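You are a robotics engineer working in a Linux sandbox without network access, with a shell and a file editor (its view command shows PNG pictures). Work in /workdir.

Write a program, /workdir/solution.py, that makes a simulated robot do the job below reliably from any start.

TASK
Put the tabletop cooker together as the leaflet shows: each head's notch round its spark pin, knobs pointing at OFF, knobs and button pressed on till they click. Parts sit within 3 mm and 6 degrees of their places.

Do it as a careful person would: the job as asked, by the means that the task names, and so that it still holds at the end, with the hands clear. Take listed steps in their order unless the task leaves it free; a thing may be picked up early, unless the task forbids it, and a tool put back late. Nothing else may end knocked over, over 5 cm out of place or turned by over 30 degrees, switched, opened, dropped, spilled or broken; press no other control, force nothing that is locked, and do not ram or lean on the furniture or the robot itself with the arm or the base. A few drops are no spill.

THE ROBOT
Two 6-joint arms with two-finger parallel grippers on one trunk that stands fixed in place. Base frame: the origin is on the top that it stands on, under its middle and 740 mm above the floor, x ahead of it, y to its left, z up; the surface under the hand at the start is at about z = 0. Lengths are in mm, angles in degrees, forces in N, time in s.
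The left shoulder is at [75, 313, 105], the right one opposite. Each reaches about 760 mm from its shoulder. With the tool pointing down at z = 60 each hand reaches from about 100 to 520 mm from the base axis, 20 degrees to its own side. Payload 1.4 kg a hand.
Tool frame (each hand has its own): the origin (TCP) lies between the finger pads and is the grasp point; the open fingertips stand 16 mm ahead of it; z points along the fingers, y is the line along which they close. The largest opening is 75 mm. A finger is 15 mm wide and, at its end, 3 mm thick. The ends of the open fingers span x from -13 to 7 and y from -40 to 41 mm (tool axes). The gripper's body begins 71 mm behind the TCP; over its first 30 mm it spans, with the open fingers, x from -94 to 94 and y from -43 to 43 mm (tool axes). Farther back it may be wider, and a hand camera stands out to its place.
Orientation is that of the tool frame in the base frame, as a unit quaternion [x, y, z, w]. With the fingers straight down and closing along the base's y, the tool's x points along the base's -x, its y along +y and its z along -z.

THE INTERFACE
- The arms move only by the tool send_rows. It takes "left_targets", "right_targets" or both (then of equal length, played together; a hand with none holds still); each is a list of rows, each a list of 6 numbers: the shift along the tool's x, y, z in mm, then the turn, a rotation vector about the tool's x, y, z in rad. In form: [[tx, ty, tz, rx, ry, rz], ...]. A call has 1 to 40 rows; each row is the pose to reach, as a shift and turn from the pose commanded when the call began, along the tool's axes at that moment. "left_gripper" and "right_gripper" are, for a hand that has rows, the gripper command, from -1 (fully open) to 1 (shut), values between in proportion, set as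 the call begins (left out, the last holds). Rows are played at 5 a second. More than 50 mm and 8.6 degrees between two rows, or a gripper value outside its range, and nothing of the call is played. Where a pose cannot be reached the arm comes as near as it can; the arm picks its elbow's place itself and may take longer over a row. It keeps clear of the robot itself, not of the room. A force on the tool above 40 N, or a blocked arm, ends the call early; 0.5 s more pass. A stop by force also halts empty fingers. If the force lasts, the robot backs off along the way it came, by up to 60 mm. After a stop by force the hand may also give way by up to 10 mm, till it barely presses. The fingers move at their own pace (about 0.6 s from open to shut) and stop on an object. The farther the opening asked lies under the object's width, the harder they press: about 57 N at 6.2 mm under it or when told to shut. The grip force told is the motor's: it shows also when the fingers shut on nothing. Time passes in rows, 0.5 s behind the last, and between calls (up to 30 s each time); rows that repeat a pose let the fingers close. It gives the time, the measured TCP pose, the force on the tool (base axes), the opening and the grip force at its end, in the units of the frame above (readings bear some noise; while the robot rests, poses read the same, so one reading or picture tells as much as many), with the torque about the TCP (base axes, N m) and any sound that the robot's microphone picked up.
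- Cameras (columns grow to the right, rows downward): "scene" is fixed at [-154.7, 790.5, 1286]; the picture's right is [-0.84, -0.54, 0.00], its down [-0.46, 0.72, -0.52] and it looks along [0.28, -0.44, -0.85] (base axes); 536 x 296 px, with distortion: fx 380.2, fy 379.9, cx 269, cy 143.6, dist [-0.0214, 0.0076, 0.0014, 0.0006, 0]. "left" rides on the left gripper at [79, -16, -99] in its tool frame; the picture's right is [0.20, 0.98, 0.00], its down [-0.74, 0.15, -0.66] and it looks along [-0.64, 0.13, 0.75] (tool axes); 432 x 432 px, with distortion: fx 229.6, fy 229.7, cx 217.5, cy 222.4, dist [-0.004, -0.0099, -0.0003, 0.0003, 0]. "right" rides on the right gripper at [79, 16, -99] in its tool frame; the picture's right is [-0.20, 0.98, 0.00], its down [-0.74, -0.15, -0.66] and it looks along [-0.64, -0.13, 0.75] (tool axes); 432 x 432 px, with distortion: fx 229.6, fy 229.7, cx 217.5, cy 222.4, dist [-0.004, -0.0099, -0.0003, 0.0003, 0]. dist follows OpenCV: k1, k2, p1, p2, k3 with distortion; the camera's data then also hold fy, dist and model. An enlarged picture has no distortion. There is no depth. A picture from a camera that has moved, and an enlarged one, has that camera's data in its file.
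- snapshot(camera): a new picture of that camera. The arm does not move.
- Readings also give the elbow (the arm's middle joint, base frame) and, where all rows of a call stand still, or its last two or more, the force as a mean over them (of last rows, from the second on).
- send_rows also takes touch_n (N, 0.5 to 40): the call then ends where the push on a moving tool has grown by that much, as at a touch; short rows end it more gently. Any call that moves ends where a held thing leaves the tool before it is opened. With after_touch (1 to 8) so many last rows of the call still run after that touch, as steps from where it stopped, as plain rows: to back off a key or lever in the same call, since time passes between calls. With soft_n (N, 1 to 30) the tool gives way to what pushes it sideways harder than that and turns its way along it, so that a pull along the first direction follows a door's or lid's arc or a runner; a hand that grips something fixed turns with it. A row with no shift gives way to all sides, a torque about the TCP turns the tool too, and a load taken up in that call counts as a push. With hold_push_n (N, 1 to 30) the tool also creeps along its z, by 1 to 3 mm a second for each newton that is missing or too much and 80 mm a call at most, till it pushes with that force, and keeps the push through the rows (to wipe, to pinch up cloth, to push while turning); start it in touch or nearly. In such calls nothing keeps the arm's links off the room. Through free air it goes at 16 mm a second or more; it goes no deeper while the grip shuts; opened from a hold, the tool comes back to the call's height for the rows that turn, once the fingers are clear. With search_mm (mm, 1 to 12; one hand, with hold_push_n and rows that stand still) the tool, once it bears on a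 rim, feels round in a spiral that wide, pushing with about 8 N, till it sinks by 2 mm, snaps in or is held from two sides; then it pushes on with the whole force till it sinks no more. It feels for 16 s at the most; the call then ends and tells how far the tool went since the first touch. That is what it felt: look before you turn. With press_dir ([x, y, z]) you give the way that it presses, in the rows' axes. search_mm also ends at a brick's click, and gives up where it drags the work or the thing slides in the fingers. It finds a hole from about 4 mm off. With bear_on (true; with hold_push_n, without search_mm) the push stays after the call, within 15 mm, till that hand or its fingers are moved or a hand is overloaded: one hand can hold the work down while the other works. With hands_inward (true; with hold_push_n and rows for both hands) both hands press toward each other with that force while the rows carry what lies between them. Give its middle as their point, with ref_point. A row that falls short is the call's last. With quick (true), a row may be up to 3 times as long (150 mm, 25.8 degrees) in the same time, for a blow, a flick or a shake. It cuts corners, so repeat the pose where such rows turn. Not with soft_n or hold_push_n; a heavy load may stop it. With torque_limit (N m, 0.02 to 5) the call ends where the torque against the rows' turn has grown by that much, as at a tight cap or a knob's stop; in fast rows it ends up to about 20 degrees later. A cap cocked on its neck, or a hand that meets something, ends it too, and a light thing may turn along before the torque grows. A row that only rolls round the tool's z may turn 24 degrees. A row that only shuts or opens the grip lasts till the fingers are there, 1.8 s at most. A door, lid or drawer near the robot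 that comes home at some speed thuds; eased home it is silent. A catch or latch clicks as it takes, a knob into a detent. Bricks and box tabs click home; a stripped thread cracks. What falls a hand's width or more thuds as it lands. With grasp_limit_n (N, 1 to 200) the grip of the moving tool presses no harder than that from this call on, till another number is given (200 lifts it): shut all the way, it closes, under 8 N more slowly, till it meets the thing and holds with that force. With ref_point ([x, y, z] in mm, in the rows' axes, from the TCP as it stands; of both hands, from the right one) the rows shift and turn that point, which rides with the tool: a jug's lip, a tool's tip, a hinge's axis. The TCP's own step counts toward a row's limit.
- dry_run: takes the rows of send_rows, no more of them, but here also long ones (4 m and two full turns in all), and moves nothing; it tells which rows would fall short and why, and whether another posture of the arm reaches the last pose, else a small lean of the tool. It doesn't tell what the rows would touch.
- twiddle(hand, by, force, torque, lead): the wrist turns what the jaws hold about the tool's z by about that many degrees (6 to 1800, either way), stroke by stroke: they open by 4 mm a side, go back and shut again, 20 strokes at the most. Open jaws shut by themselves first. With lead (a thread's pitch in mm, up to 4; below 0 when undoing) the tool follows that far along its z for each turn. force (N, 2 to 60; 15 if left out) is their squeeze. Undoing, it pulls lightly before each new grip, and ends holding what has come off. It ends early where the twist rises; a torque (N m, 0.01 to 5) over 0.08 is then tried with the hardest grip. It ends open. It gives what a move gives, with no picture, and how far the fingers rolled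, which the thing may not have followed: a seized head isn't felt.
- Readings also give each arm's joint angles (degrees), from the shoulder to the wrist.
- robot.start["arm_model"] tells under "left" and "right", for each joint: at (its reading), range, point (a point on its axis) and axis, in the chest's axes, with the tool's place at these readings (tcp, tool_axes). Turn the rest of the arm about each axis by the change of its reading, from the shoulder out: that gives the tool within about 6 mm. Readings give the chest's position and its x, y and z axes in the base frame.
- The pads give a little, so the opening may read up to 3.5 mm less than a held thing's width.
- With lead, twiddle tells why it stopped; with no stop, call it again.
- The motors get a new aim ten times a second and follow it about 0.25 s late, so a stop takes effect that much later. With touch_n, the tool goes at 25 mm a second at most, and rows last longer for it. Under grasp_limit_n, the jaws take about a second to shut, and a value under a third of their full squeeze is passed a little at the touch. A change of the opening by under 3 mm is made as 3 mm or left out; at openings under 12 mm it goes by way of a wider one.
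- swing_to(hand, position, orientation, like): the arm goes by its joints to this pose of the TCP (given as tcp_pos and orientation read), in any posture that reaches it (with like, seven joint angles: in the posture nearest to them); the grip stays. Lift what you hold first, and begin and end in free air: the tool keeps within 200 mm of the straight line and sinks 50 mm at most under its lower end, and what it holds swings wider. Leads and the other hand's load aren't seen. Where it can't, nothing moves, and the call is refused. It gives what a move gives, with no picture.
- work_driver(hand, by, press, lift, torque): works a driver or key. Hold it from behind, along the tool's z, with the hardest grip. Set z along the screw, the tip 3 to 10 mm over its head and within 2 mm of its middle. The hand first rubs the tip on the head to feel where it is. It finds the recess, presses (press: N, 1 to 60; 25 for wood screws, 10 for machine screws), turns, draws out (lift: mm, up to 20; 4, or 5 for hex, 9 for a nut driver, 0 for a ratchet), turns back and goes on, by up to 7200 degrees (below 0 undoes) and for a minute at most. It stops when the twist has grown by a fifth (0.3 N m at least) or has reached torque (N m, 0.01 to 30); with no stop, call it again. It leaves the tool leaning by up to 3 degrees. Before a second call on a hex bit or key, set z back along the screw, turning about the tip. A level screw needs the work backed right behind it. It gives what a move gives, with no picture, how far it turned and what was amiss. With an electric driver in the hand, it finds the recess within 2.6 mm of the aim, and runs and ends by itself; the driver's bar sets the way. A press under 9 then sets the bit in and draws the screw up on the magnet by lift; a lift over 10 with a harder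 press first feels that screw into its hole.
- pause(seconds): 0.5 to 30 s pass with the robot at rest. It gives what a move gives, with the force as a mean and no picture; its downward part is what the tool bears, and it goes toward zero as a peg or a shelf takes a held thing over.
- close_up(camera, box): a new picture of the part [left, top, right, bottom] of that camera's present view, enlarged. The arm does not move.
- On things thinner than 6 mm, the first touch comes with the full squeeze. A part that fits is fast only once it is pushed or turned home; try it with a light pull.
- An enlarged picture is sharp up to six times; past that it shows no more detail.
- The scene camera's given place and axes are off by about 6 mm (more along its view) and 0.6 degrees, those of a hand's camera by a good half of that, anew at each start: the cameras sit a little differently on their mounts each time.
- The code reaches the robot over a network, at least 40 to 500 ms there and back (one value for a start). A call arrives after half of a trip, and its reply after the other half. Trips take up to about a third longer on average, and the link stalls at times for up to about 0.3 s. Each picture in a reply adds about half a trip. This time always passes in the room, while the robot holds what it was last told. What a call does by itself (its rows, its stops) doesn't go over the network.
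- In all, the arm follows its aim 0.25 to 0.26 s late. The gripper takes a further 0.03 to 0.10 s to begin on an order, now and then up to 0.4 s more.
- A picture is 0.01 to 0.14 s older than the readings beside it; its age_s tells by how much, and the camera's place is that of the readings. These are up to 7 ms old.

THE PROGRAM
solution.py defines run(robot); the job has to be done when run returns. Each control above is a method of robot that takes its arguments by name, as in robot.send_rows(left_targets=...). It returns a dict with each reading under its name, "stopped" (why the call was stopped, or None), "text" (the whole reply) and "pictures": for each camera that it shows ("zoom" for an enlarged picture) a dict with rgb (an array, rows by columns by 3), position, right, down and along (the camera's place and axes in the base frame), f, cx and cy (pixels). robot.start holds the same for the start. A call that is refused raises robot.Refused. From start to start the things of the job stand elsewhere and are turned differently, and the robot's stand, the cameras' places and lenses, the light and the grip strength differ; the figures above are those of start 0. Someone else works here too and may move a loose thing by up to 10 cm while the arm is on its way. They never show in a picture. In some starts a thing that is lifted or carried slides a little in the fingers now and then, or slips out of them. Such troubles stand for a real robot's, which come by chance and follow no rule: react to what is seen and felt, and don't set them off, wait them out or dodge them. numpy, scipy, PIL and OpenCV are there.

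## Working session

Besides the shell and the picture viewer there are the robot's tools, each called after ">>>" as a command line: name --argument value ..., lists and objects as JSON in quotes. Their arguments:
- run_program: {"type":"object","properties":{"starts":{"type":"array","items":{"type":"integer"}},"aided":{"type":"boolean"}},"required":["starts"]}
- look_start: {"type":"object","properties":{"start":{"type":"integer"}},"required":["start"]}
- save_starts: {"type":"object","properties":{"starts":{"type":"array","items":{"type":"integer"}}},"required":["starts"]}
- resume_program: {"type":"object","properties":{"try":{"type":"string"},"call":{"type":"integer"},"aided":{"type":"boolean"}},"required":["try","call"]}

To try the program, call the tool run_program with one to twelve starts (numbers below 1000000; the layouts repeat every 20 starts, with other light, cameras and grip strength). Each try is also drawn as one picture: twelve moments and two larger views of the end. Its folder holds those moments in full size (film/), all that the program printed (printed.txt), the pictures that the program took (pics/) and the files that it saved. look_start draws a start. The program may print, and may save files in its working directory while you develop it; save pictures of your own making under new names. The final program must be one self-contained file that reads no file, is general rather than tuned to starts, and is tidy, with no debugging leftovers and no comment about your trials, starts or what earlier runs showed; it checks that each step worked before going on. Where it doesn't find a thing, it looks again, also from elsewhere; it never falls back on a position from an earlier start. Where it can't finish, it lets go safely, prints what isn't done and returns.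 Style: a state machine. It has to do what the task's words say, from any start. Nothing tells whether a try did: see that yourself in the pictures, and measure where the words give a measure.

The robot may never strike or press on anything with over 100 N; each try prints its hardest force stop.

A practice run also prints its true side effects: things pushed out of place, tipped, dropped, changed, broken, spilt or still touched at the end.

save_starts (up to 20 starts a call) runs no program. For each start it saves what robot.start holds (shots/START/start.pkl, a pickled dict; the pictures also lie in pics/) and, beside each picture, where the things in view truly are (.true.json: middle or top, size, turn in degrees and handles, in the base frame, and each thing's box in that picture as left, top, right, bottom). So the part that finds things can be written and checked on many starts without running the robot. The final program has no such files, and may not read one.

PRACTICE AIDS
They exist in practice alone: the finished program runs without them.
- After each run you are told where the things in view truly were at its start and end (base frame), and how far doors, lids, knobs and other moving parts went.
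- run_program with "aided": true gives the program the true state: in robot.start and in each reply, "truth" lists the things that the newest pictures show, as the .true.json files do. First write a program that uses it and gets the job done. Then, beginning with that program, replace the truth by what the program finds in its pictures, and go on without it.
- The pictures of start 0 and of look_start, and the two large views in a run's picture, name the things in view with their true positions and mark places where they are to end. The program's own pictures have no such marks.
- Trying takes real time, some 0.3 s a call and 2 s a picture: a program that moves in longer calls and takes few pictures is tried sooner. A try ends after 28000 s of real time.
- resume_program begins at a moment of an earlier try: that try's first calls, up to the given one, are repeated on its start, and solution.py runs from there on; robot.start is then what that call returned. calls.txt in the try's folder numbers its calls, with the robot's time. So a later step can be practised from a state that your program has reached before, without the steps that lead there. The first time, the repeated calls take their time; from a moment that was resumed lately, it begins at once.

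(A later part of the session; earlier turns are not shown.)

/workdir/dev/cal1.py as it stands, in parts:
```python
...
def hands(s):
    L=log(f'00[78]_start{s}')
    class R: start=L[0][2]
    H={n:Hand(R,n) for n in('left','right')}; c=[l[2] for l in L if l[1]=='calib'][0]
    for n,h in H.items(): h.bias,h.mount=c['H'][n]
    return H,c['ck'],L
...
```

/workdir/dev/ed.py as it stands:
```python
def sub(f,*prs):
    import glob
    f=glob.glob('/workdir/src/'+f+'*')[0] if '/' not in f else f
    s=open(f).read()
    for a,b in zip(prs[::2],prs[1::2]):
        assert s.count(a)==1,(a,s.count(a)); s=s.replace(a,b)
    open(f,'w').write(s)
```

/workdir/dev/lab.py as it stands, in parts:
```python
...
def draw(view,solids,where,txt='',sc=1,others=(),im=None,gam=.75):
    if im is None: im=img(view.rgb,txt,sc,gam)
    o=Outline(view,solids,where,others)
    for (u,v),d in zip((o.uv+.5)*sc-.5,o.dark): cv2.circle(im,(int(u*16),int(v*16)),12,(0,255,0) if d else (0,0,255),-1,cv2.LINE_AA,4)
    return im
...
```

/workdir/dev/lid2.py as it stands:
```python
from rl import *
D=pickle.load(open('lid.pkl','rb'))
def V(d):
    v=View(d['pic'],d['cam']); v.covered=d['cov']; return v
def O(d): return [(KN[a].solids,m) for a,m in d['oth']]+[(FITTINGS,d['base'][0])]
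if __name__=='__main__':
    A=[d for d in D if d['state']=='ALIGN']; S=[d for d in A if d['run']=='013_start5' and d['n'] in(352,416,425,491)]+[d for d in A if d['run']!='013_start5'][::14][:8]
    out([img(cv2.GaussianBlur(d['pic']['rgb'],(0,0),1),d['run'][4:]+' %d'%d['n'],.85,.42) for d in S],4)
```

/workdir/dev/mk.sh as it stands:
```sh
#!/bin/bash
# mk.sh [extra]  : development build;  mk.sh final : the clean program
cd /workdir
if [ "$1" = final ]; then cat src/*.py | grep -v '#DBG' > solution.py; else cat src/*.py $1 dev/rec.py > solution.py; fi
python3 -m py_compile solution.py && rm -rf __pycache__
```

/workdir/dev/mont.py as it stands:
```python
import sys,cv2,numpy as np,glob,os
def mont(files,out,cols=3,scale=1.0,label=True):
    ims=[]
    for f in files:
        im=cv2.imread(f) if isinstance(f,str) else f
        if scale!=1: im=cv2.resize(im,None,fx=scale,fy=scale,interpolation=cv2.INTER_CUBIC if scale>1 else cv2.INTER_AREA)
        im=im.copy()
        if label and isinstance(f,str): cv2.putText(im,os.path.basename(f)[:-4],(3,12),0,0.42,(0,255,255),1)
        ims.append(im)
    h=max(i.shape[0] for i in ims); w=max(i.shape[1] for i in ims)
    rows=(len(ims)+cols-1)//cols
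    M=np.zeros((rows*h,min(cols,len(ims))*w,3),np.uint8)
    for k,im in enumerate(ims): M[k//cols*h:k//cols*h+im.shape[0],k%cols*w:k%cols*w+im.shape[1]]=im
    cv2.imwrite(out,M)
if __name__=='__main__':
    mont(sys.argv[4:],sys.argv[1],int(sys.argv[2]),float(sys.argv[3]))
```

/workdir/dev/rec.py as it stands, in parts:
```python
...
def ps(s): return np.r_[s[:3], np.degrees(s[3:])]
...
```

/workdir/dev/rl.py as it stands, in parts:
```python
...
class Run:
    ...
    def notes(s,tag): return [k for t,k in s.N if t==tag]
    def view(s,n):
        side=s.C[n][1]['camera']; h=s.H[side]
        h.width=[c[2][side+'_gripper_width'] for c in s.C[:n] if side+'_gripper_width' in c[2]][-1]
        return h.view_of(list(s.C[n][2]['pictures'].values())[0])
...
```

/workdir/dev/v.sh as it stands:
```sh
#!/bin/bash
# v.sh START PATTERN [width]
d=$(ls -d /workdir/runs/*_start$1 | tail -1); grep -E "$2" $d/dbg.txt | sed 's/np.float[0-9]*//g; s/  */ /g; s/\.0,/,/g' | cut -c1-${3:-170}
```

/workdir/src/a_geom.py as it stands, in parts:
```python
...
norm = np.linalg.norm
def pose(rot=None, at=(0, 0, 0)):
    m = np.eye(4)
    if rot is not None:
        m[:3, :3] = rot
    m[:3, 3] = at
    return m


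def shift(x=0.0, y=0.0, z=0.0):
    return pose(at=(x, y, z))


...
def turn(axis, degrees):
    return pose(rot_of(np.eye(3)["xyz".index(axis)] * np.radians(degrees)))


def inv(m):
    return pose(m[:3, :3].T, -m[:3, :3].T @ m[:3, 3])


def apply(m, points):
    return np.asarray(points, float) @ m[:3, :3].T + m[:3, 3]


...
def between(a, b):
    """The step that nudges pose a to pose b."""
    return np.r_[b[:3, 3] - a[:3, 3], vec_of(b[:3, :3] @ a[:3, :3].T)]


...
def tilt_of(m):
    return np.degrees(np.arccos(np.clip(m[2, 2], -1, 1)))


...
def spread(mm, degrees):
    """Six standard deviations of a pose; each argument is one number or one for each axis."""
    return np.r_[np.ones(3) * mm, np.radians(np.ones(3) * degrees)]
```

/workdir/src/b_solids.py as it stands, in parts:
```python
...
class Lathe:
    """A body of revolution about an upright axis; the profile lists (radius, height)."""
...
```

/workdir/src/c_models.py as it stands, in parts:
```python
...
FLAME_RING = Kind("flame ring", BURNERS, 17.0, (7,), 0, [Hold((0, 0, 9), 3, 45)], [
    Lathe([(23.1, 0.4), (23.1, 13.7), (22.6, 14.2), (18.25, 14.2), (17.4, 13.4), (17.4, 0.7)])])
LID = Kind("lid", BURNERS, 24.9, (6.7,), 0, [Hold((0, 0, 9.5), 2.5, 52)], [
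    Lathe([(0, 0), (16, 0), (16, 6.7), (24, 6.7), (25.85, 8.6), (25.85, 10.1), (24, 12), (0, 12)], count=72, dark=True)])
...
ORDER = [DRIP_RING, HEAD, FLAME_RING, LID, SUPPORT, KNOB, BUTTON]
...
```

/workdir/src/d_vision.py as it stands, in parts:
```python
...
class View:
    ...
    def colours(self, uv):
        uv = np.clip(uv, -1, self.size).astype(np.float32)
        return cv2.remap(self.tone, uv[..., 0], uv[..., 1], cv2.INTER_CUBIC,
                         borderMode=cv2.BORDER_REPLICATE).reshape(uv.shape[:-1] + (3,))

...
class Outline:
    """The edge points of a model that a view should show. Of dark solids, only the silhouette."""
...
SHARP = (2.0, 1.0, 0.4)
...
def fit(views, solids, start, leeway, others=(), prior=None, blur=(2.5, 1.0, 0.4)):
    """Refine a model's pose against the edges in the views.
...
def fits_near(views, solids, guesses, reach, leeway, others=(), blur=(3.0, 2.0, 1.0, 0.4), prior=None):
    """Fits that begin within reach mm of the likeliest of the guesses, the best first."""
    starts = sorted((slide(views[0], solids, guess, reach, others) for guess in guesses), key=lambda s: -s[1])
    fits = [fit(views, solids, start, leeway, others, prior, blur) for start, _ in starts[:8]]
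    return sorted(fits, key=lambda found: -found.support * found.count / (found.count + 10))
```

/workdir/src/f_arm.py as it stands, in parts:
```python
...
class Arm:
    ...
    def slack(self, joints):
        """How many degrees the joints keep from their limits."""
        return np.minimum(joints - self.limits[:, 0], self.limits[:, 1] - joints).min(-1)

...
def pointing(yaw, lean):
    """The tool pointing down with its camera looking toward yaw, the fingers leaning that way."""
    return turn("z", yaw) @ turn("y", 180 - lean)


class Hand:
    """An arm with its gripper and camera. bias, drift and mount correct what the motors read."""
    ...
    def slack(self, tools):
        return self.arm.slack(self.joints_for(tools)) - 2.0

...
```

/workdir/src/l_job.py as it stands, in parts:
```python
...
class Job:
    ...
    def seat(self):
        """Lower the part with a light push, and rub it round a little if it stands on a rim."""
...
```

```bash
cd /workdir/dev; export OMP_NUM_THREADS=1 OPENBLAS_NUM_THREADS=1; cat > lid4.py <<'EOF'
from lid2 import *
import lab
OPT={}
def crossings(self, reach, most=6):
    steps = np.arange(-int(reach + 3), int(reach + 3) + 0.1, 0.5)
    line = self.uv[:, None] + self.normals[:, None] * steps[:, None]
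    along = np.c_[-self.normals[:, 1], self.normals[:, 0]][:, None]
    ks=OPT.get('ks',(-2.4, -0.8, 0.8, 2.4))
    profile = sum(self.view.colours(line + along * k) for k in ks) / len(ks)
    if OPT.get('root'): profile=20*np.sqrt(np.maximum(profile,0)+10)
    slope = profile[:, 2:] - profile[:, :-2]
    slope = np.where(self.dark[:, None], np.maximum((slope.mean(2) + slope.max(2))/2, OPT.get('neg',0)*norm(slope, axis=2) / 1.73), norm(slope, axis=2) / 1.73)
    before, peak, after = slope[:, :-2], slope[:, 1:-1], slope[:, 2:]
    place = steps[2:-2] + 0.25 * (before - after) / np.minimum(before - 2 * peak + after, -1e-6)
    peak = np.where((peak > before) & (peak >= after), peak, 0)
    order = np.argsort(-peak, axis=1)[:, :most]
    peak, place = np.take_along_axis(peak, order, 1), np.take_along_axis(place, order, 1)
    faint = np.maximum(OPT.get('g',3) * self.view.grain, peak[:, :1] * np.where(self.dark, OPT.get('rel',0.3), 0.06)[:, None])
    return np.where(peak > 0, place, 0), peak ** 2 / (peak ** 2 + faint ** 2)
Outline.crossings=crossings
body=lambda n:Lathe([(0, 0), (16, 0), (16, 6.7), (24, 6.7), (25.85, 8.6), (25.85, 10.1), (24, 12), (0, 12)], count=n, dark=True)
rnd=lambda n:Lathe([(0, 0), (16, 0), (16, 6.7), (24.4, 6.7),(25.4,7.1), (25.85, 8.2), (25.85, 10.5),(25.4,11.6), (24.4, 12), (0, 12)], count=n, dark=True)
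top=lambda n:Lathe([(25,12),(0,12)],count=n)
K8=np.linspace(-5.6,5.6,8)
VAR={'0':([body(72)],{}),'n':([body(144)],{}),'top':([body(144),top(72)],{}),'neg':([body(144)],dict(neg=1,root=1,rel=.15)),'both':([body(144),top(72)],dict(neg=1,root=1,rel=.15)),
 'rnd':([rnd(144)],{}),'rneg':([rnd(144)],dict(neg=1,root=1,rel=.15)),'rboth':([rnd(144),top(72)],dict(neg=1,root=1,rel=.15))}
def seqs():
    out_=[]
    for d in D:
        if d['state'] in('ALIGN','SEAT','LOW'):
            if out_ and out_[-1][-1]['run']==d['run'] and d['n']-out_[-1][-1]['n']<9: out_[-1].append(d)
            else: out_.append([d])
    return out_
def sight(d,sol,held):
    v=V(d); lee=spread(3,(3,3,1.5)); g=[d['tool']@shift(z=10)@turn('y',a)@shift(z=-10)@held for a in(0,-7,7,-16,16)]
    p=fit([v],sol,g[0],lee,O(d),blur=SHARP); r=fits_near([v],sol,g,10,lee,O(d),SHARP)[0]
    if r.support>p.support+.05: p=fit([v],sol,r.pose,lee,O(d),blur=SHARP)
    return p
if __name__=='__main__':
  for name in sys.argv[1:]:
    sol,o=VAR[name]; OPT.clear(); OPT.update(o); rng=np.random.default_rng(0); E=[];S=[]
    for q in seqs():
        q=q[:7]; H=[]
        for d in q:
            h=shift(rng.normal()*1.5,0,rng.normal()*1.5)@shift(z=10)@turn('y',rng.normal()*4)@shift(z=-10)@inv(d['tool'])@d['part'][0]
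            p=sight(d,sol,h); h=inv(d['tool'])@p.pose; H.append(np.r_[h[:3,3],np.degrees(np.arctan2(h[0,2],-h[2,2])),np.degrees(h[1,2])]); S.append(p.support)
        E+=list(abs(H-np.median(H,0)))
    E=np.array(E); print(name,len(E),'mean',E.mean(0),'p95',np.percentile(E,95,0),'n>1mm',(norm(E[:,:3],axis=1)>1).sum(),'sup',np.percentile(S,[0,10,50]),flush=True)
EOF
(python3 lid4.py 0 n top neg > /tmp/a.txt &  python3 lid4.py both rnd rneg rboth > /tmp/b.txt; wait); cat /tmp/a.txt /tmp/b.txt
```

```text
0 147 mean [0.62 0.22 0.5  0.99 0.33] p95 [2.75 0.78 2.16 4.45 1.29] n>1mm 43 sup [0.45 0.55 0.68]
n 147 mean [0.57 0.2  0.48 0.8  0.31] p95 [2.9  0.77 2.26 4.01 1.26] n>1mm 35 sup [0.47 0.55 0.68]
top 147 mean [0.55 0.2  0.44 0.83 0.29] p95 [2.62 0.48 1.78 3.7  0.95] n>1mm 35 sup [0.41 0.45 0.55]
neg 147 mean [0.58 0.21 0.56 0.71 0.25] p95 [2.49 0.68 2.43 3.48 0.87] n>1mm 30 sup [0.58 0.73 0.83]
both 147 mean [0.45 0.18 0.49 0.77 0.31] p95 [1.78 0.62 2.29 4.22 1.07] n>1mm 28 sup [0.52 0.57 0.66]
rnd 147 mean [0.31 0.13 0.31 0.46 0.16] p95 [0.63 0.5  0.54 2.56 0.45] n>1mm 8 sup [0.46 0.6  0.73]
rneg 147 mean [0.27 0.12 0.33 0.39 0.09] p95 [0.78 0.46 0.83 1.58 0.27] n>1mm 10 sup [0.64 0.8  0.9 ]
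rboth 147 mean [0.23 0.09 0.25 0.32 0.09] p95 [0.94 0.42 0.64 1.11 0.32] n>1mm 11 sup [0.57 0.73 0.8 ]
```

```bash
cd /workdir/dev; export OMP_NUM_THREADS=1 OPENBLAS_NUM_THREADS=1; cat > lid5.py <<'EOF'
from lid4 import *
OPT.update(neg=1,root=1,rel=.15)
def mk(R,f,u):
    c=f*.293
    return [Lathe([(0,0),(16,0),(16,u),(R-f,u),(R-c,u+c),(R,u+f),(R,12-f),(R-c,12-c),(R-f,12),(0,12)],count=144,dark=True)]
S=[(d,V(d),O(d)) for d in D[int(sys.argv[1])::5]]
P=[fits_near([v],[rnd(144)],[d['part'][0]@turn(a,t) for a in 'xy' for t in(-3,3)],5,spread(3,3),o,SHARP)[0].pose for d,v,o in S]
def ev(x):
    F=[fit([v],mk(*x),p,spread(3,3),o,blur=(.8,.4)) for (d,v,o),p in zip(S,P)]
    C=np.array([ps(between(shift(z=24.9),inv(d['base'][0])@f.pose)) for (d,_,_),f in zip(S,F) if d['state']=='CHECK'])
    Y=[(inv(d['tool'])@f.pose@shift(z=9.5))[1,3]*(1 if d['side']=='left' else -1) for (d,_,_),f in zip(S,F) if d['state']=='ALIGN']
    print(x,'%.3f'%np.mean([f.support for f in F]),'check x z pitch',np.median(C,0)[[0,2,4]],'y %.2f'%np.median(Y),flush=True)
for x in eval(sys.argv[2]): ev(x)
EOF
L='[(25.85,1.5,6.7),(25.85,1,6.7),(25.85,.5,6.7),(25.85,1.5,6),(25.85,1,6),(25.85,2,6),(25.85,1,7.4),(26.05,1,6.7),(26.05,1.5,6)]'; (python3 lid5.py 0 "$L" > /tmp/a.txt &  python3 lid5.py 2 "$L" > /tmp/b.txt; wait); paste /tmp/a.txt /tmp/b.txt
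```

```text
(25.85, 1.5, 6.7) 0.863 check x z pitch [40.06 -0.97  0.19] y -0.11	(25.85, 1.5, 6.7) 0.875 check x z pitch [39.95 -0.94 -0.05] y -0.06
(25.85, 1, 6.7) 0.860 check x z pitch [40.26 -1.27  0.36] y 0.04	(25.85, 1, 6.7) 0.871 check x z pitch [40.01 -1.25  0.84] y 0.06
(25.85, 0.5, 6.7) 0.843 check x z pitch [40.4  -2.05  0.7 ] y 0.16	(25.85, 0.5, 6.7) 0.850 check x z pitch [40.2  -1.93  1.52] y 0.20
(25.85, 1.5, 6) 0.861 check x z pitch [40.16 -0.74  0.56] y 0.01	(25.85, 1.5, 6) 0.869 check x z pitch [39.92 -0.76  0.73] y 0.03
(25.85, 1, 6) 0.844 check x z pitch [40.29 -1.36  0.88] y 0.14	(25.85, 1, 6) 0.850 check x z pitch [40.02 -1.28  1.73] y 0.16
(25.85, 2, 6) 0.856 check x z pitch [39.94 -0.55  0.29] y -0.15	(25.85, 2, 6) 0.868 check x z pitch [39.84 -0.47  0.29] y -0.10
(25.85, 1, 7.4) 0.865 check x z pitch [40.22 -1.38  0.12] y -0.06	(25.85, 1, 7.4) 0.876 check x z pitch [40.   -1.24 -0.12] y -0.03
(26.05, 1, 6.7) 0.859 check x z pitch [40.85 -2.52  0.35] y 0.18	(26.05, 1, 6.7) 0.871 check x z pitch [40.75 -2.48  0.8 ] y 0.20
(26.05, 1.5, 6) 0.860 check x z pitch [40.73 -1.97  0.65] y 0.12	(26.05, 1.5, 6) 0.867 check x z pitch [40.69 -1.97  0.58] y 0.16
```

```bash
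cd /workdir/dev; export OMP_NUM_THREADS=1 OPENBLAS_NUM_THREADS=1; python3 - <<'EOF'
from ed import sub
sub('c_','''    Lathe([(0, 0), (16, 0), (16, 6.7), (24, 6.7), (25.85, 8.6), (25.85, 10.1), (24, 12), (0, 12)], count=72, dark=True)])''',
'''    Lathe([(0, 0), (16, 0), (16, 6.8), (24.25, 6.8), (25.3, 7.25), (25.75, 8.3), (25.75, 10.5), (25.3, 11.55),
           (24.25, 12), (0, 12)], count=108, dark=True)])''')
EOF
cat > ds1.py <<'EOF'
from rl import *
D=collections.defaultdict(list)
for d in sorted(glob.glob('/workdir/runs/'+sys.argv[1])):
    R=Run(os.path.basename(d))
    for k in R.notes('sight'):
        z,w=R.before(k['n'],2); oth=[(a,k['base'][0]@m) for (a,i),m in k['seated'].items()]
        D[k['kind']].append(dict(run=os.path.basename(d),n=k['n'],state=k['state'],pic=z.picture,cam=z.camera,cov=z.covered,part=k['part'],base=k['base'],tool=k['tool'],guess=k['guess'],oth=oth,width=k['width'],side=k['side']))
for k in D: pickle.dump(D[k],open('/tmp/ds_%s.pkl'%k.split()[0],'wb')); print(k,len(D[k]))
EOF
python3 ds1.py '01[23]_*'
cat > ds2.py <<'EOF'
from lid4 import *
def load(kind): return pickle.load(open('/tmp/ds_%s.pkl'%kind.name.split()[0],'rb'))
def seqs(D):
    o=[]
    for d in D:
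        if d['state'] in('ALIGN','SEAT','LOW'):
            if o and o[-1][-1]['run']==d['run'] and d['n']-o[-1][-1]['n']<9: o[-1].append(d)
            else: o.append([d])
    return o
if __name__=='__main__':
 for kind in eval(sys.argv[1]):
  D=load(kind)
  for o in eval(sys.argv[2]):
    OPT.clear(); OPT.update(o); rng=np.random.default_rng(0); E=[];S=[]
    for q in seqs(D):
        H=[]
        for d in q[:4]:
            h=shift(rng.normal()*1.5,0,rng.normal()*1.5)@shift(z=10)@turn('y',rng.normal()*3)@shift(z=-10)@inv(d['tool'])@d['part'][0]
            p=sight(d,kind.solids,h); H.append(inv(d['tool'])@p.pose); S.append(p.support)
        H=np.array([ps(between(np.eye(4),inv(H[0])@h)) for h in H]); H[:,5]*=kind.period>0
        E+=list(abs(H-np.median(H,0)))
    E=np.array(E); print(kind.name,o,len(E),'mean',E.mean(0),'n>1mm',(norm(E[:,:3],axis=1)>1).sum(),'sup',np.percentile(S,[0,10,50]),flush=True)
EOF
L='[{},dict(root=1,rel=.15),dict(root=1,rel=.15,neg=.5),dict(root=1,rel=.15,neg=1)]'; (python3 ds2.py '[LID,KNOB,BUTTON]' "$L" > /tmp/a.txt &  (python3 ds2.py '[SUPPORT]' "$L"; python3 ds2.py '[DRIP_RING,HEAD,FLAME_RING]' '[{},dict(root=1)]') > /tmp/b.txt; wait); cat /tmp/a.txt /tmp/b.txt
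```

```text
drip ring 164
burner head 160
flame ring 127
lid 164
pan support 126
knob 102
spark button 64
lid {} 94 mean [0.12 0.1  0.1  0.18 0.17 0.  ] n>1mm 3 sup [0.51 0.6  0.74]
lid {'root': 1, 'rel': 0.15} 94 mean [0.14 0.12 0.1  0.17 0.17 0.  ] n>1mm 5 sup [0.62 0.72 0.85]
lid {'root': 1, 'rel': 0.15, 'neg': 0.5} 94 mean [0.11 0.09 0.08 0.12 0.14 0.  ] n>1mm 2 sup [0.66 0.79 0.89]
lid {'root': 1, 'rel': 0.15, 'neg': 1} 94 mean [0.14 0.11 0.1  0.12 0.13 0.  ] n>1mm 4 sup [0.68 0.81 0.91]
knob {} 75 mean [0.06 0.04 0.06 0.05 0.2  0.09] n>1mm 0 sup [0.63 0.69 0.78]
knob {'root': 1, 'rel': 0.15} 75 mean [0.07 0.04 0.07 0.05 0.26 0.11] n>1mm 0 sup [0.79 0.83 0.89]
knob {'root': 1, 'rel': 0.15, 'neg': 0.5} 75 mean [0.07 0.04 0.07 0.05 0.25 0.1 ] n>1mm 0 sup [0.79 0.85 0.9 ]
knob {'root': 1, 'rel': 0.15, 'neg': 1} 75 mean [0.07 0.04 0.08 0.05 0.25 0.1 ] n>1mm 0 sup [0.8  0.85 0.9 ]
spark button {} 39 mean [0.04 0.05 0.06 0.03 0.03 0.  ] n>1mm 0 sup [0.6  0.63 0.68]
spark button {'root': 1, 'rel': 0.15} 39 mean [0.04 0.04 0.05 0.03 0.03 0.  ] n>1mm 0 sup [0.73 0.74 0.79]
spark button {'root': 1, 'rel': 0.15, 'neg': 0.5} 39 mean [0.04 0.04 0.05 0.03 0.03 0.  ] n>1mm 0 sup [0.73 0.74 0.79]
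spark button {'root': 1, 'rel': 0.15, 'neg': 1} 39 mean [0.04 0.04 0.05 0.03 0.03 0.  ] n>1mm 0 sup [0.73 0.74 0.79]
pan support {} 79 mean [0.14 0.08 0.1  0.05 0.07 0.03] n>1mm 3 sup [0.54 0.69 0.76]
pan support {'root': 1, 'rel': 0.15} 79 mean [0.15 0.1  0.11 0.07 0.08 0.04] n>1mm 3 sup [0.56 0.66 0.79]
pan support {'root': 1, 'rel': 0.15, 'neg': 0.5} 79 mean [0.12 0.09 0.11 0.06 0.09 0.04] n>1mm 3 sup [0.65 0.73 0.86]
pan support {'root': 1, 'rel': 0.15, 'neg': 1} 79 mean [0.13 0.1  0.15 0.06 0.13 0.06] n>1mm 4 sup [0.53 0.74 0.87]
drip ring {} 96 mean [0.06 0.07 0.07 0.04 0.03 0.  ] n>1mm 0 sup [0.59 0.67 0.79]
drip ring {'root': 1} 96 mean [0.08 0.09 0.09 0.05 0.04 0.  ] n>1mm 0 sup [0.56 0.6  0.74]
burner head {} 96 mean [0.06 0.05 0.04 0.04 0.05 0.06] n>1mm 0 sup [0.66 0.68 0.76]
burner head {'root': 1} 96 mean [0.07 0.05 0.04 0.06 0.07 0.07] n>1mm 0 sup [0.64 0.7  0.77]
flame ring {} 93 mean [0.07 0.07 0.07 0.05 0.06 0.  ] n>1mm 1 sup [0.66 0.76 0.82]
flame ring {'root': 1} 93 mean [0.08 0.08 0.08 0.08 0.09 0.  ] n>1mm 1 sup [0.58 0.72 0.82]
```

```bash
cd /workdir/dev; export OMP_NUM_THREADS=1 OPENBLAS_NUM_THREADS=1; cat > ds3.py <<'EOF'
from ds2 import *
def pairs(kind):
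    D=load(kind); return [(a,V(a),O(a),b,V(b),O(b)) for a,b in zip(D,D[1:]) if a['state']=='LOW' and b['state']=='CHECK']
def ev(kind,sol,P,tag=''):
    X=[];Y=[];S=[]
    for a,va,oa,b,vb,ob in P:
        fa,fb=(fit([v],sol,d['part'][0],spread(4,3),o,blur=(1.2,.6,.4)) for d,v,o in((a,va,oa),(b,vb,ob)))
        wa,wb=inv(a['base'][0])@fa.pose,inv(b['base'][0])@fb.pose; seat=min(kind.seats,key=lambda s:norm(between(s,wb)[:2]))
        t=inv(a['base'][0])@a['tool']; F=seat@turn('z',np.degrees(np.arctan2(-t[0,1],t[1,1])))
        for L,w in((X,inv(F)@wa),(Y,inv(F)@wb)): L.append(np.r_[w[:3,3],np.degrees(w[:2,2])])
        S.append((fa.support,fb.support))
    print(tag or kind.name,len(X),'low',np.median(X,0).round(1),'chk',np.median(Y,0).round(1),'sd(d)',np.std(np.subtract(X,Y),0).round(1),'sup',np.mean(S,0).round(3).tolist(),flush=True)
if __name__=='__main__':
    for kind in ORDER: ev(kind,kind.solids,pairs(kind))
EOF
python3 ds3.py; cat > ds4.py <<'EOF'
from ds2 import *
ims=[]
for kind,idx in eval(sys.argv[1]):
    D=load(kind)
    for i in idx:
        d=D[i]; v=V(d); f=fit([v],kind.solids,d['part'][0],spread(3,3),O(d),blur=SHARP); ims.append(draw(v,kind.solids,f.pose,'%s %.2f'%(d['state'],f.support),1.2,O(d)))
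out(ims,3)
EOF
python3 ds4.py '[(DRIP_RING,[0,50,100]),(BUTTON,[0,20,40])]'
```

```text
drip ring 24 low [ 0.4 -0.1  0.  -0.3  0. ] chk [-0.1  0.   0.1  0.  -0.1] sd(d) [1.2 0.5 0.9 0.3 0.3] sup [0.7680000066757202, 0.8560000061988831]
burner head 24 low [ 0.  -0.3 -0.2 -0.3 -0.1] chk [-0.1 -0.2  0.2 -0.5  0.1] sd(d) [0.3 0.3 0.2 0.3 0.3] sup [0.765999972820282, 0.8569999933242798]
flame ring 24 low [ 0.1 -0.   0.3 -0.4  0. ] chk [-0.1 -0.   0.3 -0.3  0. ] sd(d) [0.3 0.3 0.2 0.3 0.2] sup [0.8019999861717224, 0.8820000290870667]
lid 22 low [ 0.  -0.2 -0.   0.4  0. ] chk [-0.6 -0.2  0.4  0.1  0. ] sd(d) [2.5 0.5 1.2 1.6 0.5] sup [0.7369999885559082, 0.7179999947547913]
pan support 20 low [ 0.2 -0.   0.4 -0.3 -0.1] chk [ 0.1 -0.2  0.1  0.  -0. ] sd(d) [0.3 0.3 0.2 0.2 0.1] sup [0.7710000276565552, 0.7129999995231628]
knob 20 low [-0.3 -0.   1.2 -0.1 -0.1] chk [-0.3  0.  -0.2  0.4  0. ] sd(d) [0.3 0.5 0.5 0.4 0.5] sup [0.7450000047683716, 0.8119999766349792]
spark button 10 low [-0.2 -0.4  2.  -0.1  0. ] chk [-0.2 -0.1  0.3  0.1  0.2] sd(d) [0.8 0.6 1.1 0.3 0.2] sup [0.6909999847412109, 0.8999999761581421]
```

View /workdir/dev/m.png

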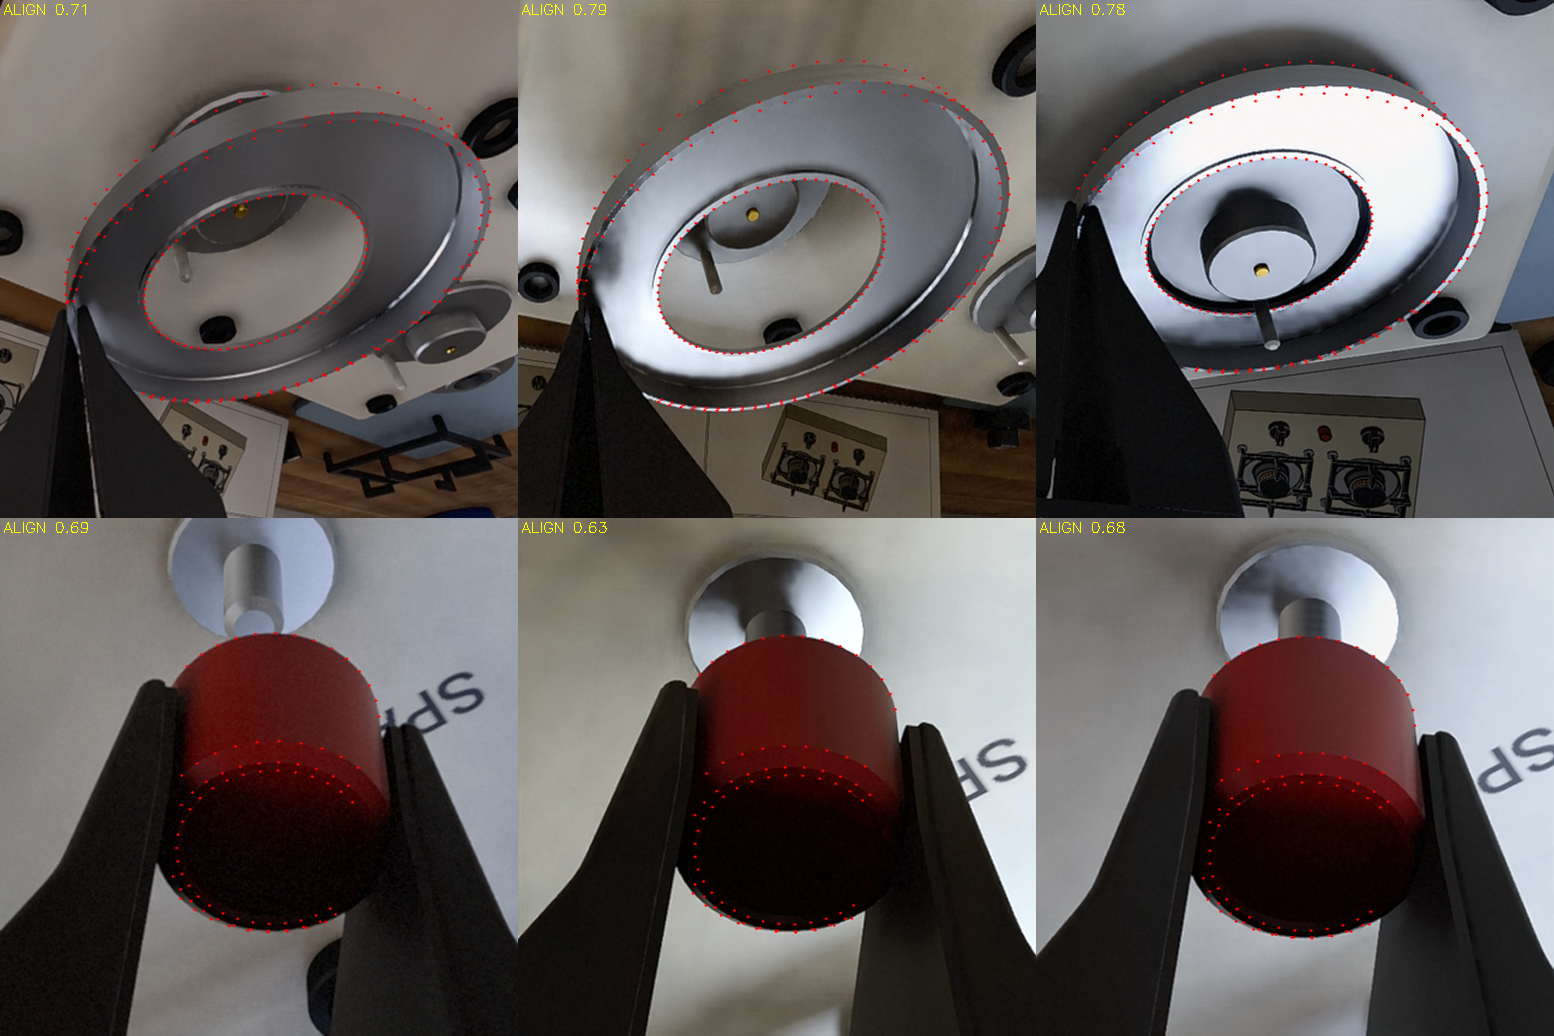

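```bash
cd /workdir/dev; export OMP_NUM_THREADS=1 OPENBLAS_NUM_THREADS=1; cat > lid6.py <<'EOF'
from lid4 import *
for o in eval(sys.argv[1]):
  OPT.clear(); OPT.update(o)
  for st in('CHECK','LOW'):
    X=[];S=[];F=[]
    for d in D:
        if d['state']!=st: continue
        v=V(d); lee=spread(4,3); g=d['guess']
        p=fit([v],LID.solids,g,lee,O(d),blur=SHARP); r=fits_near([v],LID.solids,[g],10,lee,O(d),SHARP)[0]
        if r.support>p.support+.05: p=fit([v],LID.solids,r.pose,lee,O(d),blur=SHARP)
        w=inv(d['base'][0])@p.pose; seat=min(LID.seats,key=lambda s:norm(between(s,w)[:2])); e=between(seat,w); X.append([norm(e[:2]),abs(e[2]),tilt_of(w)]); S.append(p.support)
    print(o,st,'xy,z,tilt top3',np.sort(X,0)[-3:].T.round(1).tolist(),'med',np.median(X,0),'sup',np.percentile(S,[0,50]))
  F=[]
  for d in pickle.load(open('/tmp/ds_flame.pkl','rb')):
    if d['state']=='CHECK': F.append(fits_near([V(d)],LID.solids,[shift(z=8)@d['part'][0]],10,spread(4,3),O(d)+[(FLAME_RING.solids,d['part'][0])],SHARP)[0].support)
  print('   absent',np.percentile(F,[50,90,100]),flush=True)
EOF
(python3 lid6.py '[{},dict(neg=.5,rel=.15)]' > /tmp/a.txt & python3 lid6.py '[dict(root=1,rel=.15,neg=.5),dict(root=1,rel=.3,neg=.5,g=4)]' > /tmp/b.txt; wait); cat /tmp/a.txt /tmp/b.txt
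```

```text
{} CHECK xy,z,tilt top3 [[1.8, 1.9, 2.0], [0.7, 0.8, 0.8], [0.6, 0.6, 0.6]] med [1.14 0.23 0.32] sup [0.53 0.76]
{} LOW xy,z,tilt top3 [[1.9, 2.1, 2.1], [0.6, 0.9, 1.1], [2.5, 3.3, 3.7]] med [0.81 0.17 0.61] sup [0.46 0.78]
   absent [0.4  0.51 0.55]
{'neg': 0.5, 'rel': 0.15} CHECK xy,z,tilt top3 [[1.9, 2.0, 2.0], [0.7, 0.8, 0.8], [0.6, 0.6, 0.7]] med [1.12 0.22 0.36] sup [0.66 0.8 ]
{'neg': 0.5, 'rel': 0.15} LOW xy,z,tilt top3 [[1.9, 2.1, 2.1], [0.9, 1.1, 3.4], [2.5, 3.3, 3.7]] med [0.95 0.22 0.59] sup [0.5  0.85]
   absent [0.61 0.66 0.69]
{'root': 1, 'rel': 0.15, 'neg': 0.5} CHECK xy,z,tilt top3 [[1.7, 1.7, 1.7], [0.6, 0.6, 0.6], [0.6, 0.7, 0.8]] med [0.9  0.22 0.35] sup [0.74 0.84]
{'root': 1, 'rel': 0.15, 'neg': 0.5} LOW xy,z,tilt top3 [[1.8, 1.9, 2.0], [0.8, 0.8, 0.9], [2.5, 3.3, 3.7]] med [0.89 0.28 0.64] sup [0.75 0.88]
   absent [0.63 0.68 0.69]
{'root': 1, 'rel': 0.3, 'neg': 0.5, 'g': 4} CHECK xy,z,tilt top3 [[1.7, 1.7, 1.7], [0.6, 0.6, 0.6], [0.6, 0.7, 0.7]] med [0.85 0.21 0.35] sup [0.68 0.77]
{'root': 1, 'rel': 0.3, 'neg': 0.5, 'g': 4} LOW xy,z,tilt top3 [[1.8, 2.0, 2.0], [0.8, 0.8, 0.9], [2.5, 3.3, 3.7]] med [0.89 0.29 0.64] sup [0.59 0.82]
   absent [0.54 0.59 0.62]
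```

```bash
cd /workdir/dev; cat > t4.py <<'EOF'


def run(robot):
    hand = Hand(robot, 'left')
    out = []
    for bearing, z, lean, roll in itertools.product((0, 50, -60, -90), (25, 80), range(-30, 41, 10), (0, 50, 100)):
        rs = list(range(380, 50, -10))
        tools = [shift(*hand.arm.base[:2]) @ turn('z', bearing) @ shift(r, 0, z) @ pointing(0, lean) @ turn('z', roll) for r in rs]
        ok = hand.slack(tools) > 0
        tools = [t for t, k in zip(tools, ok) if k]; rs = [t for t, k in zip(rs, ok) if k]
        if not tools: continue
        rows = [between(np.eye(4), inv(hand.tool) @ t).tolist() for t in tools]
        r = robot.dry_run(left_targets=rows)
        out.append((bearing, z, lean, roll, rs, tools, r))
    pickle.dump(out, open('probe.pkl', 'wb'))
    print({k: str(v)[:700] for k, v in out[9][-1].items()})
EOF
./mk.sh dev/t4.py
```

```text
(no output)
```

>>> run_program --starts '[6]' --aided true

```text
start 6: the program ran to its end; ended at 91 s after 188 calls; force stops 0; side effects: none; picture: runs/014_start6/film.png
truly, at the start (base frame, mm): tabletop cooker middle [331.0, 125.0, 41.0], turned -93.0 degrees; drip ring middle [232.0, 566.0, 16.0], turned 127.0 degrees; burner head middle [363.0, 362.0, 20.0], turned -115.0 degrees; flame ring middle [283.0, 362.0, 17.0], turned -90.0 degrees; burner lid middle [169.0, 343.0, 16.0], turned -170.0 degrees; pan support middle [401.0, 535.0, 28.0], turned -93.0 degrees; drip ring middle [227.0, -276.0, 16.0], turned 5.0 degrees; burner head middle [415.0, -154.0, 20.0], turned -100.0 degrees; flame ring middle [305.0, -89.0, 17.0], turned 5.0 degrees; burner lid middle [175.0, -111.0, 16.0], turned -67.0 degrees; pan support middle [411.0, -295.0, 28.0], turned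 26.0 degrees; cooker knob middle [463.0, 372.0, 24.0], turned -90.0 degrees; cooker knob middle [493.0, -117.0, 20.0], turned -5.0 degrees; spark button middle [311.0, 425.0, 19.0], turned -90.0 degrees; drying board middle [323.0, 445.0, 5.0], turned -90.0 degrees; drying board middle [323.0, -185.0, 5.0], turned -90.0 degrees
truly, at the end (base frame, mm): tabletop cooker middle [331.0, 125.0, 41.0], turned -93.0 degrees; drip ring middle [232.0, 566.0, 16.0], turned 127.0 degrees; burner head middle [363.0, 362.0, 20.0], turned -115.0 degrees; flame ring middle [283.0, 362.0, 17.0], turned -90.0 degrees; burner lid middle [169.0, 343.0, 16.0], turned -170.0 degrees; pan support middle [401.0, 535.0, 28.0], turned -93.0 degrees; drip ring middle [227.0, -276.0, 16.0], turned 5.0 degrees; burner head middle [415.0, -154.0, 20.0], turned -100.0 degrees; flame ring middle [305.0, -89.0, 17.0], turned 5.0 degrees; burner lid middle [175.0, -111.0, 16.0], turned -67.0 degrees; pan support middle [411.0, -295.0, 28.0], turned 26.0 degrees; cooker knob middle [463.0, 372.0, 24.0], turned -90.0 degrees; cooker knob middle [493.0, -117.0, 20.0], turned -5.0 degrees; spark button middle [311.0, 425.0, 19.0], turned -90.0 degrees; drying board middle [323.0, 445.0, 5.0], turned -90.0 degrees; drying board middle [323.0, -185.0, 5.0], turned -90.0 degrees
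{'stopped': 'None', 'text': "left hand would fall short: row 24, 25, 26, 27, 28, 29, 30, 31, 32, 33 (row 24: the arm would meet the robot's body; short by 13.0 mm and 0.0 degrees; no clear posture reaches the last pose from here)", 'left hand would fall short': "row 24, 25, 26, 27, 28, 29, 30, 31, 32, 33 (row 24: the arm would meet the robot's body; short by 13.0 mm and 0.0 degrees; no clear posture reaches the last pose from here)", 'truth': "[{'name': 'tabletop cooker', 'centre': [331.0, 125.0, 41.0], 'size': [320.0, 256.0, 81.0], 'yaw': -93.0, 'tilt': 0, 'foot_top_z': [0.0, 81.0]}, {'name': 'drip ring', 'centre': [232.0, 566.0, 16.0], 'size': [106.0, 106.0, 11.0], 'yaw': 127.0, 'tilt': 0, 'foot_top_z': [10.0, 21.0]}, {'name': 'burner head', 'centre': [363.0, 362.0, 20.0], 'size': [56.0, 56.0, 20.0], 'yaw': -115.0, 'tilt': 0, 'foot_top_z': [10.0, 30.0]}, {'name': 'flame ring', 'centre': [283.0, 362.0, 17.0], 'size': [45.0, 45.0, 14.0], 'yaw': -90.0, 'tilt': 0, 'foot_top_z': [10.0, 24.0]}, {'name': 'burner lid', 'centre': [169.0, 343.0, 16.0], 'size': [52.0, 52.0, 12.0], 'yaw': -170.0, 'tilt': 0, 'foot_top_z': [10.0, 22.0]}, {'na", 'pictures': '{}'}
```

```bash
cd /workdir/dev; ./mk.sh; export OMP_NUM_THREADS=1 OPENBLAS_NUM_THREADS=1; cat > pr1.py <<'EOF'
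from rl import *
import re
P=pickle.load(open('/workdir/runs/014_start6/probe.pkl','rb')); T=collections.defaultdict(dict)
for b,z,l,ro,rs,tools,r in P:
    m=re.search(r'\(row (\d+): (.*?); short by ([\d.]+)',r['text'])
    T[b,z,ro][l]=('%3d/%-2.0f'%(rs[int(m[1])-1],float(m[3])) if m else '(%3d) '%rs[-1])
if __name__=='__main__':
  for k in T: print('%-15s'%str(k),' '.join(T[k].get(l,'      ') for l in range(-30,41,10)))
  print(set(re.sub(r'[\d., ]+',' ',p[-1]['text']) for p in P)); h=Run('013_start6').bench.hands[0]; print(h.arm.lengths,h.arm.tip,h.arm.base)
EOF
python3 pr1.py
```

```text
(0, 25, 0)       90/12 110/11 130/13 150/13 180/4  190/11 200/7  (220) 
(0, 25, 50)      70/7   80/8   90/8  110/5  130/9  150/5  (190)  (220) 
(0, 25, 100)     90/6  100/8  110/11 120/13 (140)  (180)  (210)  (240) 
(0, 80, 0)       80/5   90/5  100/6  120/6  150/5  170/10 200/6  (230) 
(0, 80, 50)      90/11  90/8   90/11 100/8  (120)  (160)  (200)  (230) 
(0, 80, 100)           100/11 110/4  110/12 (150)  (190)  (220)  (260) 
(50, 25, 0)      90/11 110/11 130/13 160/4  180/5  190/12 200/7  (220) 
(50, 25, 50)     70/7   80/8   90/10 110/4  130/9  150/4  (190)  230/3 
(50, 25, 100)   120/4  120/5  120/9  130/7  140/8  (180)  (210)   80/108
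(50, 80, 0)      80/6   90/5  100/7  120/6  150/7  170/10 200/6  (230) 
(50, 80, 50)     90/10  90/9   90/11 100/8  (120)  (160)  (200)  (230) 
(50, 80, 100)          100/11 110/5  120/5  (150)  (190)  (220)  (260) 
(-60, 25, 0)    100/8  110/11 130/11 150/11 180/4  190/11 200/5  240/12
(-60, 25, 50)   130/10 130/10 130/12 140/8  150/8  160/11 (190)  (220) 
(-60, 25, 100)  130/11 140/8  150/6  160/7  170/8  180/12 (210)  (240) 
(-60, 80, 0)     80/6   90/4  100/5  120/4  150/5  170/8  200/5  (230) 
(-60, 80, 50)    90/10  90/9   90/11 100/7  120/13 (160)  (200)  (230) 
(-60, 80, 100)         100/8  110/5  110/14 (150)  (190)  (220)  (260) 
(-90, 25, 0)    270/284 340/97 380/112 380/375 380/387 380/395 380/400 380/403
(-90, 25, 50)   280/233 350/151 380/152 380/148 380/360 380/370 380/376 380/382
(-90, 25, 100)  280/322 370/380 380/376 380/340 380/335 380/328 380/320 380/313
(-90, 80, 0)    180/202 270/42 350/50 330/8  330/11 340/5  380/359 380/372
(-90, 80, 50)   170/218 270/65 360/65 380/67 380/79 380/104 380/344 380/361
(-90, 80, 100)         280/302 380/305 380/302 380/302 380/302 380/300 380/298
{"left hand would fall short: row (row : the arm would meet the robot's body; short by mm and degrees; no clear posture reaches the last pose from here; it does with the tool turned by [- ] degrees about the base axes)", "left hand would fall short: row (row : the arm would meet the robot's body; short by mm and degrees; no clear posture reaches the last pose from here; it does with the tool turned by [- - - ] degrees about the base axes)", 'left hand would fall short: row (row : joint at its end ( is at the shoulder); short by mm and degrees; another posture of the arm reaches the last pose)', 'every row is in reach', "left hand would fall short: row (row : the arm would meet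 the robot's body; short by mm and degrees; no clear posture reaches the last pose from here; it does with the tool turned by [ - ] degrees about the base axes)", "left hand would fall short: row (row : the arm would meet the robot's body; short by mm and degrees; no clear posture reaches the last pose from here; it does with the tool turned by [ ] degrees about the base axes)", "left hand would fall short: row (row : the arm would meet the robot's body; short by mm and degrees; another posture of the arm reaches the last pose)", "left hand would fall short: row (row : the arm can't take that pose from this posture; short by mm and degrees; another posture of the arm reaches the last pose)", "left hand would fall short: row (row : the arm would meet the robot's body; short by mm and degrees; no clear posture reaches the last pose from here)", "left hand would fall short: row (row : the arm would meet the robot's body; short by mm and degrees; no clear posture reaches the last pose from here; it does with the tool turned by [- - ] degrees about the base axes)"}
[264.02 252.25  73.99] [ 44.04   0.06 166.24] [ 59.9 299.9 104.9]
```

```bash
cd /workdir/dev; export OMP_NUM_THREADS=1 OPENBLAS_NUM_THREADS=1; cat > pr2.py <<'EOF'
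from pr1 import *
from scipy.optimize import minimize
B=[]
for b,z,l,ro,rs,tools,r in P:
    m=re.search(r'\(row (\d+): (.*?); short by ([\d.]+)',r['text'])
    if b==0 and m: B.append((z,l,ro,shift(float(m[3]))@tools[int(m[1])-1]))
for pts in ([(85,0,-115),(-25,45,-75),(-25,-45,-75),(30,0,-130)],):
  for z,l,ro,t in B:
    if l%20==0: print(z,l,ro,norm(apply(t,pts)[:,:2]-[60,300],axis=1).round())
R=Run('013_start20'); c=R.C[96]; print(c[2]['text'][:10],c[2]['right_tcp_pos'],c[2]['right_joint angles'],len(c[1]['right_targets']),c[2]['left_tcp_pos'] if 'left_tcp_pos' in c[2] else '')
EOF
python3 pr2.py; ./v.sh 20 'examine lid|again' 150 | head -14
```

```text
25 -20 0 [ 80. 176. 176. 137.]
25 -20 50 [100. 161. 108. 117.]
25 -20 100 [182. 174.  89. 160.]
25 0 0 [ 78. 193. 193. 133.]
25 0 50 [ 89. 166. 108.  98.]
25 0 100 [170. 176.  86. 141.]
25 20 0 [ 82. 204. 204. 128.]
25 20 50 [ 91. 177. 122.  95.]
80 -20 0 [ 54. 151. 151. 111.]
80 -20 50 [108. 171. 117. 126.]
80 -20 100 [184. 177.  92. 163.]
80 0 0 [ 41. 157. 157.  96.]
80 0 50 [ 84. 159. 102.  92.]
80 0 100 [160. 165.  75. 130.]
80 20 0 [ 61. 183. 183. 107.]
time_s: 17 [46.2, -219.7, 114.9] [94.4, -32.7, 0.0, 130.2, 83.2, 88.2, 3.5] 22 [541.8, 485.1, 104.7]
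[85 140s] examine lid (200.0 340.0 9.0 y0.0 t0.0) [((0.87), '(206.7 340.6 4.7 y0.1 t24.8)'), ((0.86), '(206.7 340.6 4.7 y4.3 t24.8)')]
[87 144s] again [((0.87), '(206.7 340.6 4.7 y0.1 t24.8)'), ((0.87), '(206.7 340.6 4.7 y4.3 t24.8)'), ((0.61), '(204.6 342.3 4.1 y0.1 t16.2)'), ((0.6),
[89 147s] examine lid (576.0 370.0 9.0 y0.0 t0.0) [((0.27), '(579.0 369.1 9.3 y-0.0 t4.9)'), ((0.26), '(579.1 369.1 9.3 y-0.0 t4.7)')]
[91 150s] examine lid (522.0 -148.0 9.0 y0.0 t0.0) [((0.28), '(530.1 -147.9 3.5 y-1.7 t18.7)'), ((0.28), '(523.1 -149.9 14.3 y-0.0 t21.1)')]
[93 156s] examine lid (56.0 270.0 9.0 y0.0 t0.0) [((0.15), '(64.8 262.5 3.8 y0.0 t1.1)'), ((0.15), '(62.8 264.0 10.4 y0.9 t22.5)')]
[95 164s] examine lid (570.0 486.0 9.0 y0.0 t0.0) [((0.28), '(566.1 479.6 15.1 y0.2 t18.9)'), ((0.26), '(562.0 490.3 -5.2 y0.5 t23.5)')]
[135 224s] examine lid (578.0 372.0 9.0 y0.0 t0.0) [((0.29), '(571.0 368.0 11.6 y-1.0 t23.2)'), ((0.28), '(588.7 366.9 11.7 y0.0 t27.6)')]
[137 229s] examine lid (522.0 -154.0 9.0 y0.0 t0.0) [((0.29), '(526.6 -149.1 7.5 y-0.1 t14.0)'), ((0.29), '(526.5 -149.1 7.7 y0.2 t14.1)')]
[139 231s] examine lid (570.0 482.0 9.0 y0.0 t0.0) [((0.27), '(567.9 485.5 9.8 y-0.6 t18.0)'), ((0.26), '(561.1 480.3 17.3 y-0.0 t5.8)')]
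[141 234s] examine lid (704.0 350.0 9.0 y0.0 t0.0) [((0.17), '(694.7 368.2 23.1 y-0.2 t27.0)'), ((0.14), '(703.9 369.2 6.3 y0.0 t0.4)')]
[143 238s] examine lid (248.0 -86.0 9.0 y0.0 t0.0) [((0.91), '(254.8 -79.9 8.6 y0.0 t0.3)'), ((0.91), '(254.8 -79.9 8.6 y-0.1 t0.3)')]
[145 241s] again [((0.91), '(254.8 -79.9 8.6 y0.0 t0.3)'), ((0.91), '(254.8 -79.9 8.6 y-0.1 t0.3)'), ((0.91), '(254.8 -79.9 8.6 y0.0 t0.3)'), ((0.91),
```

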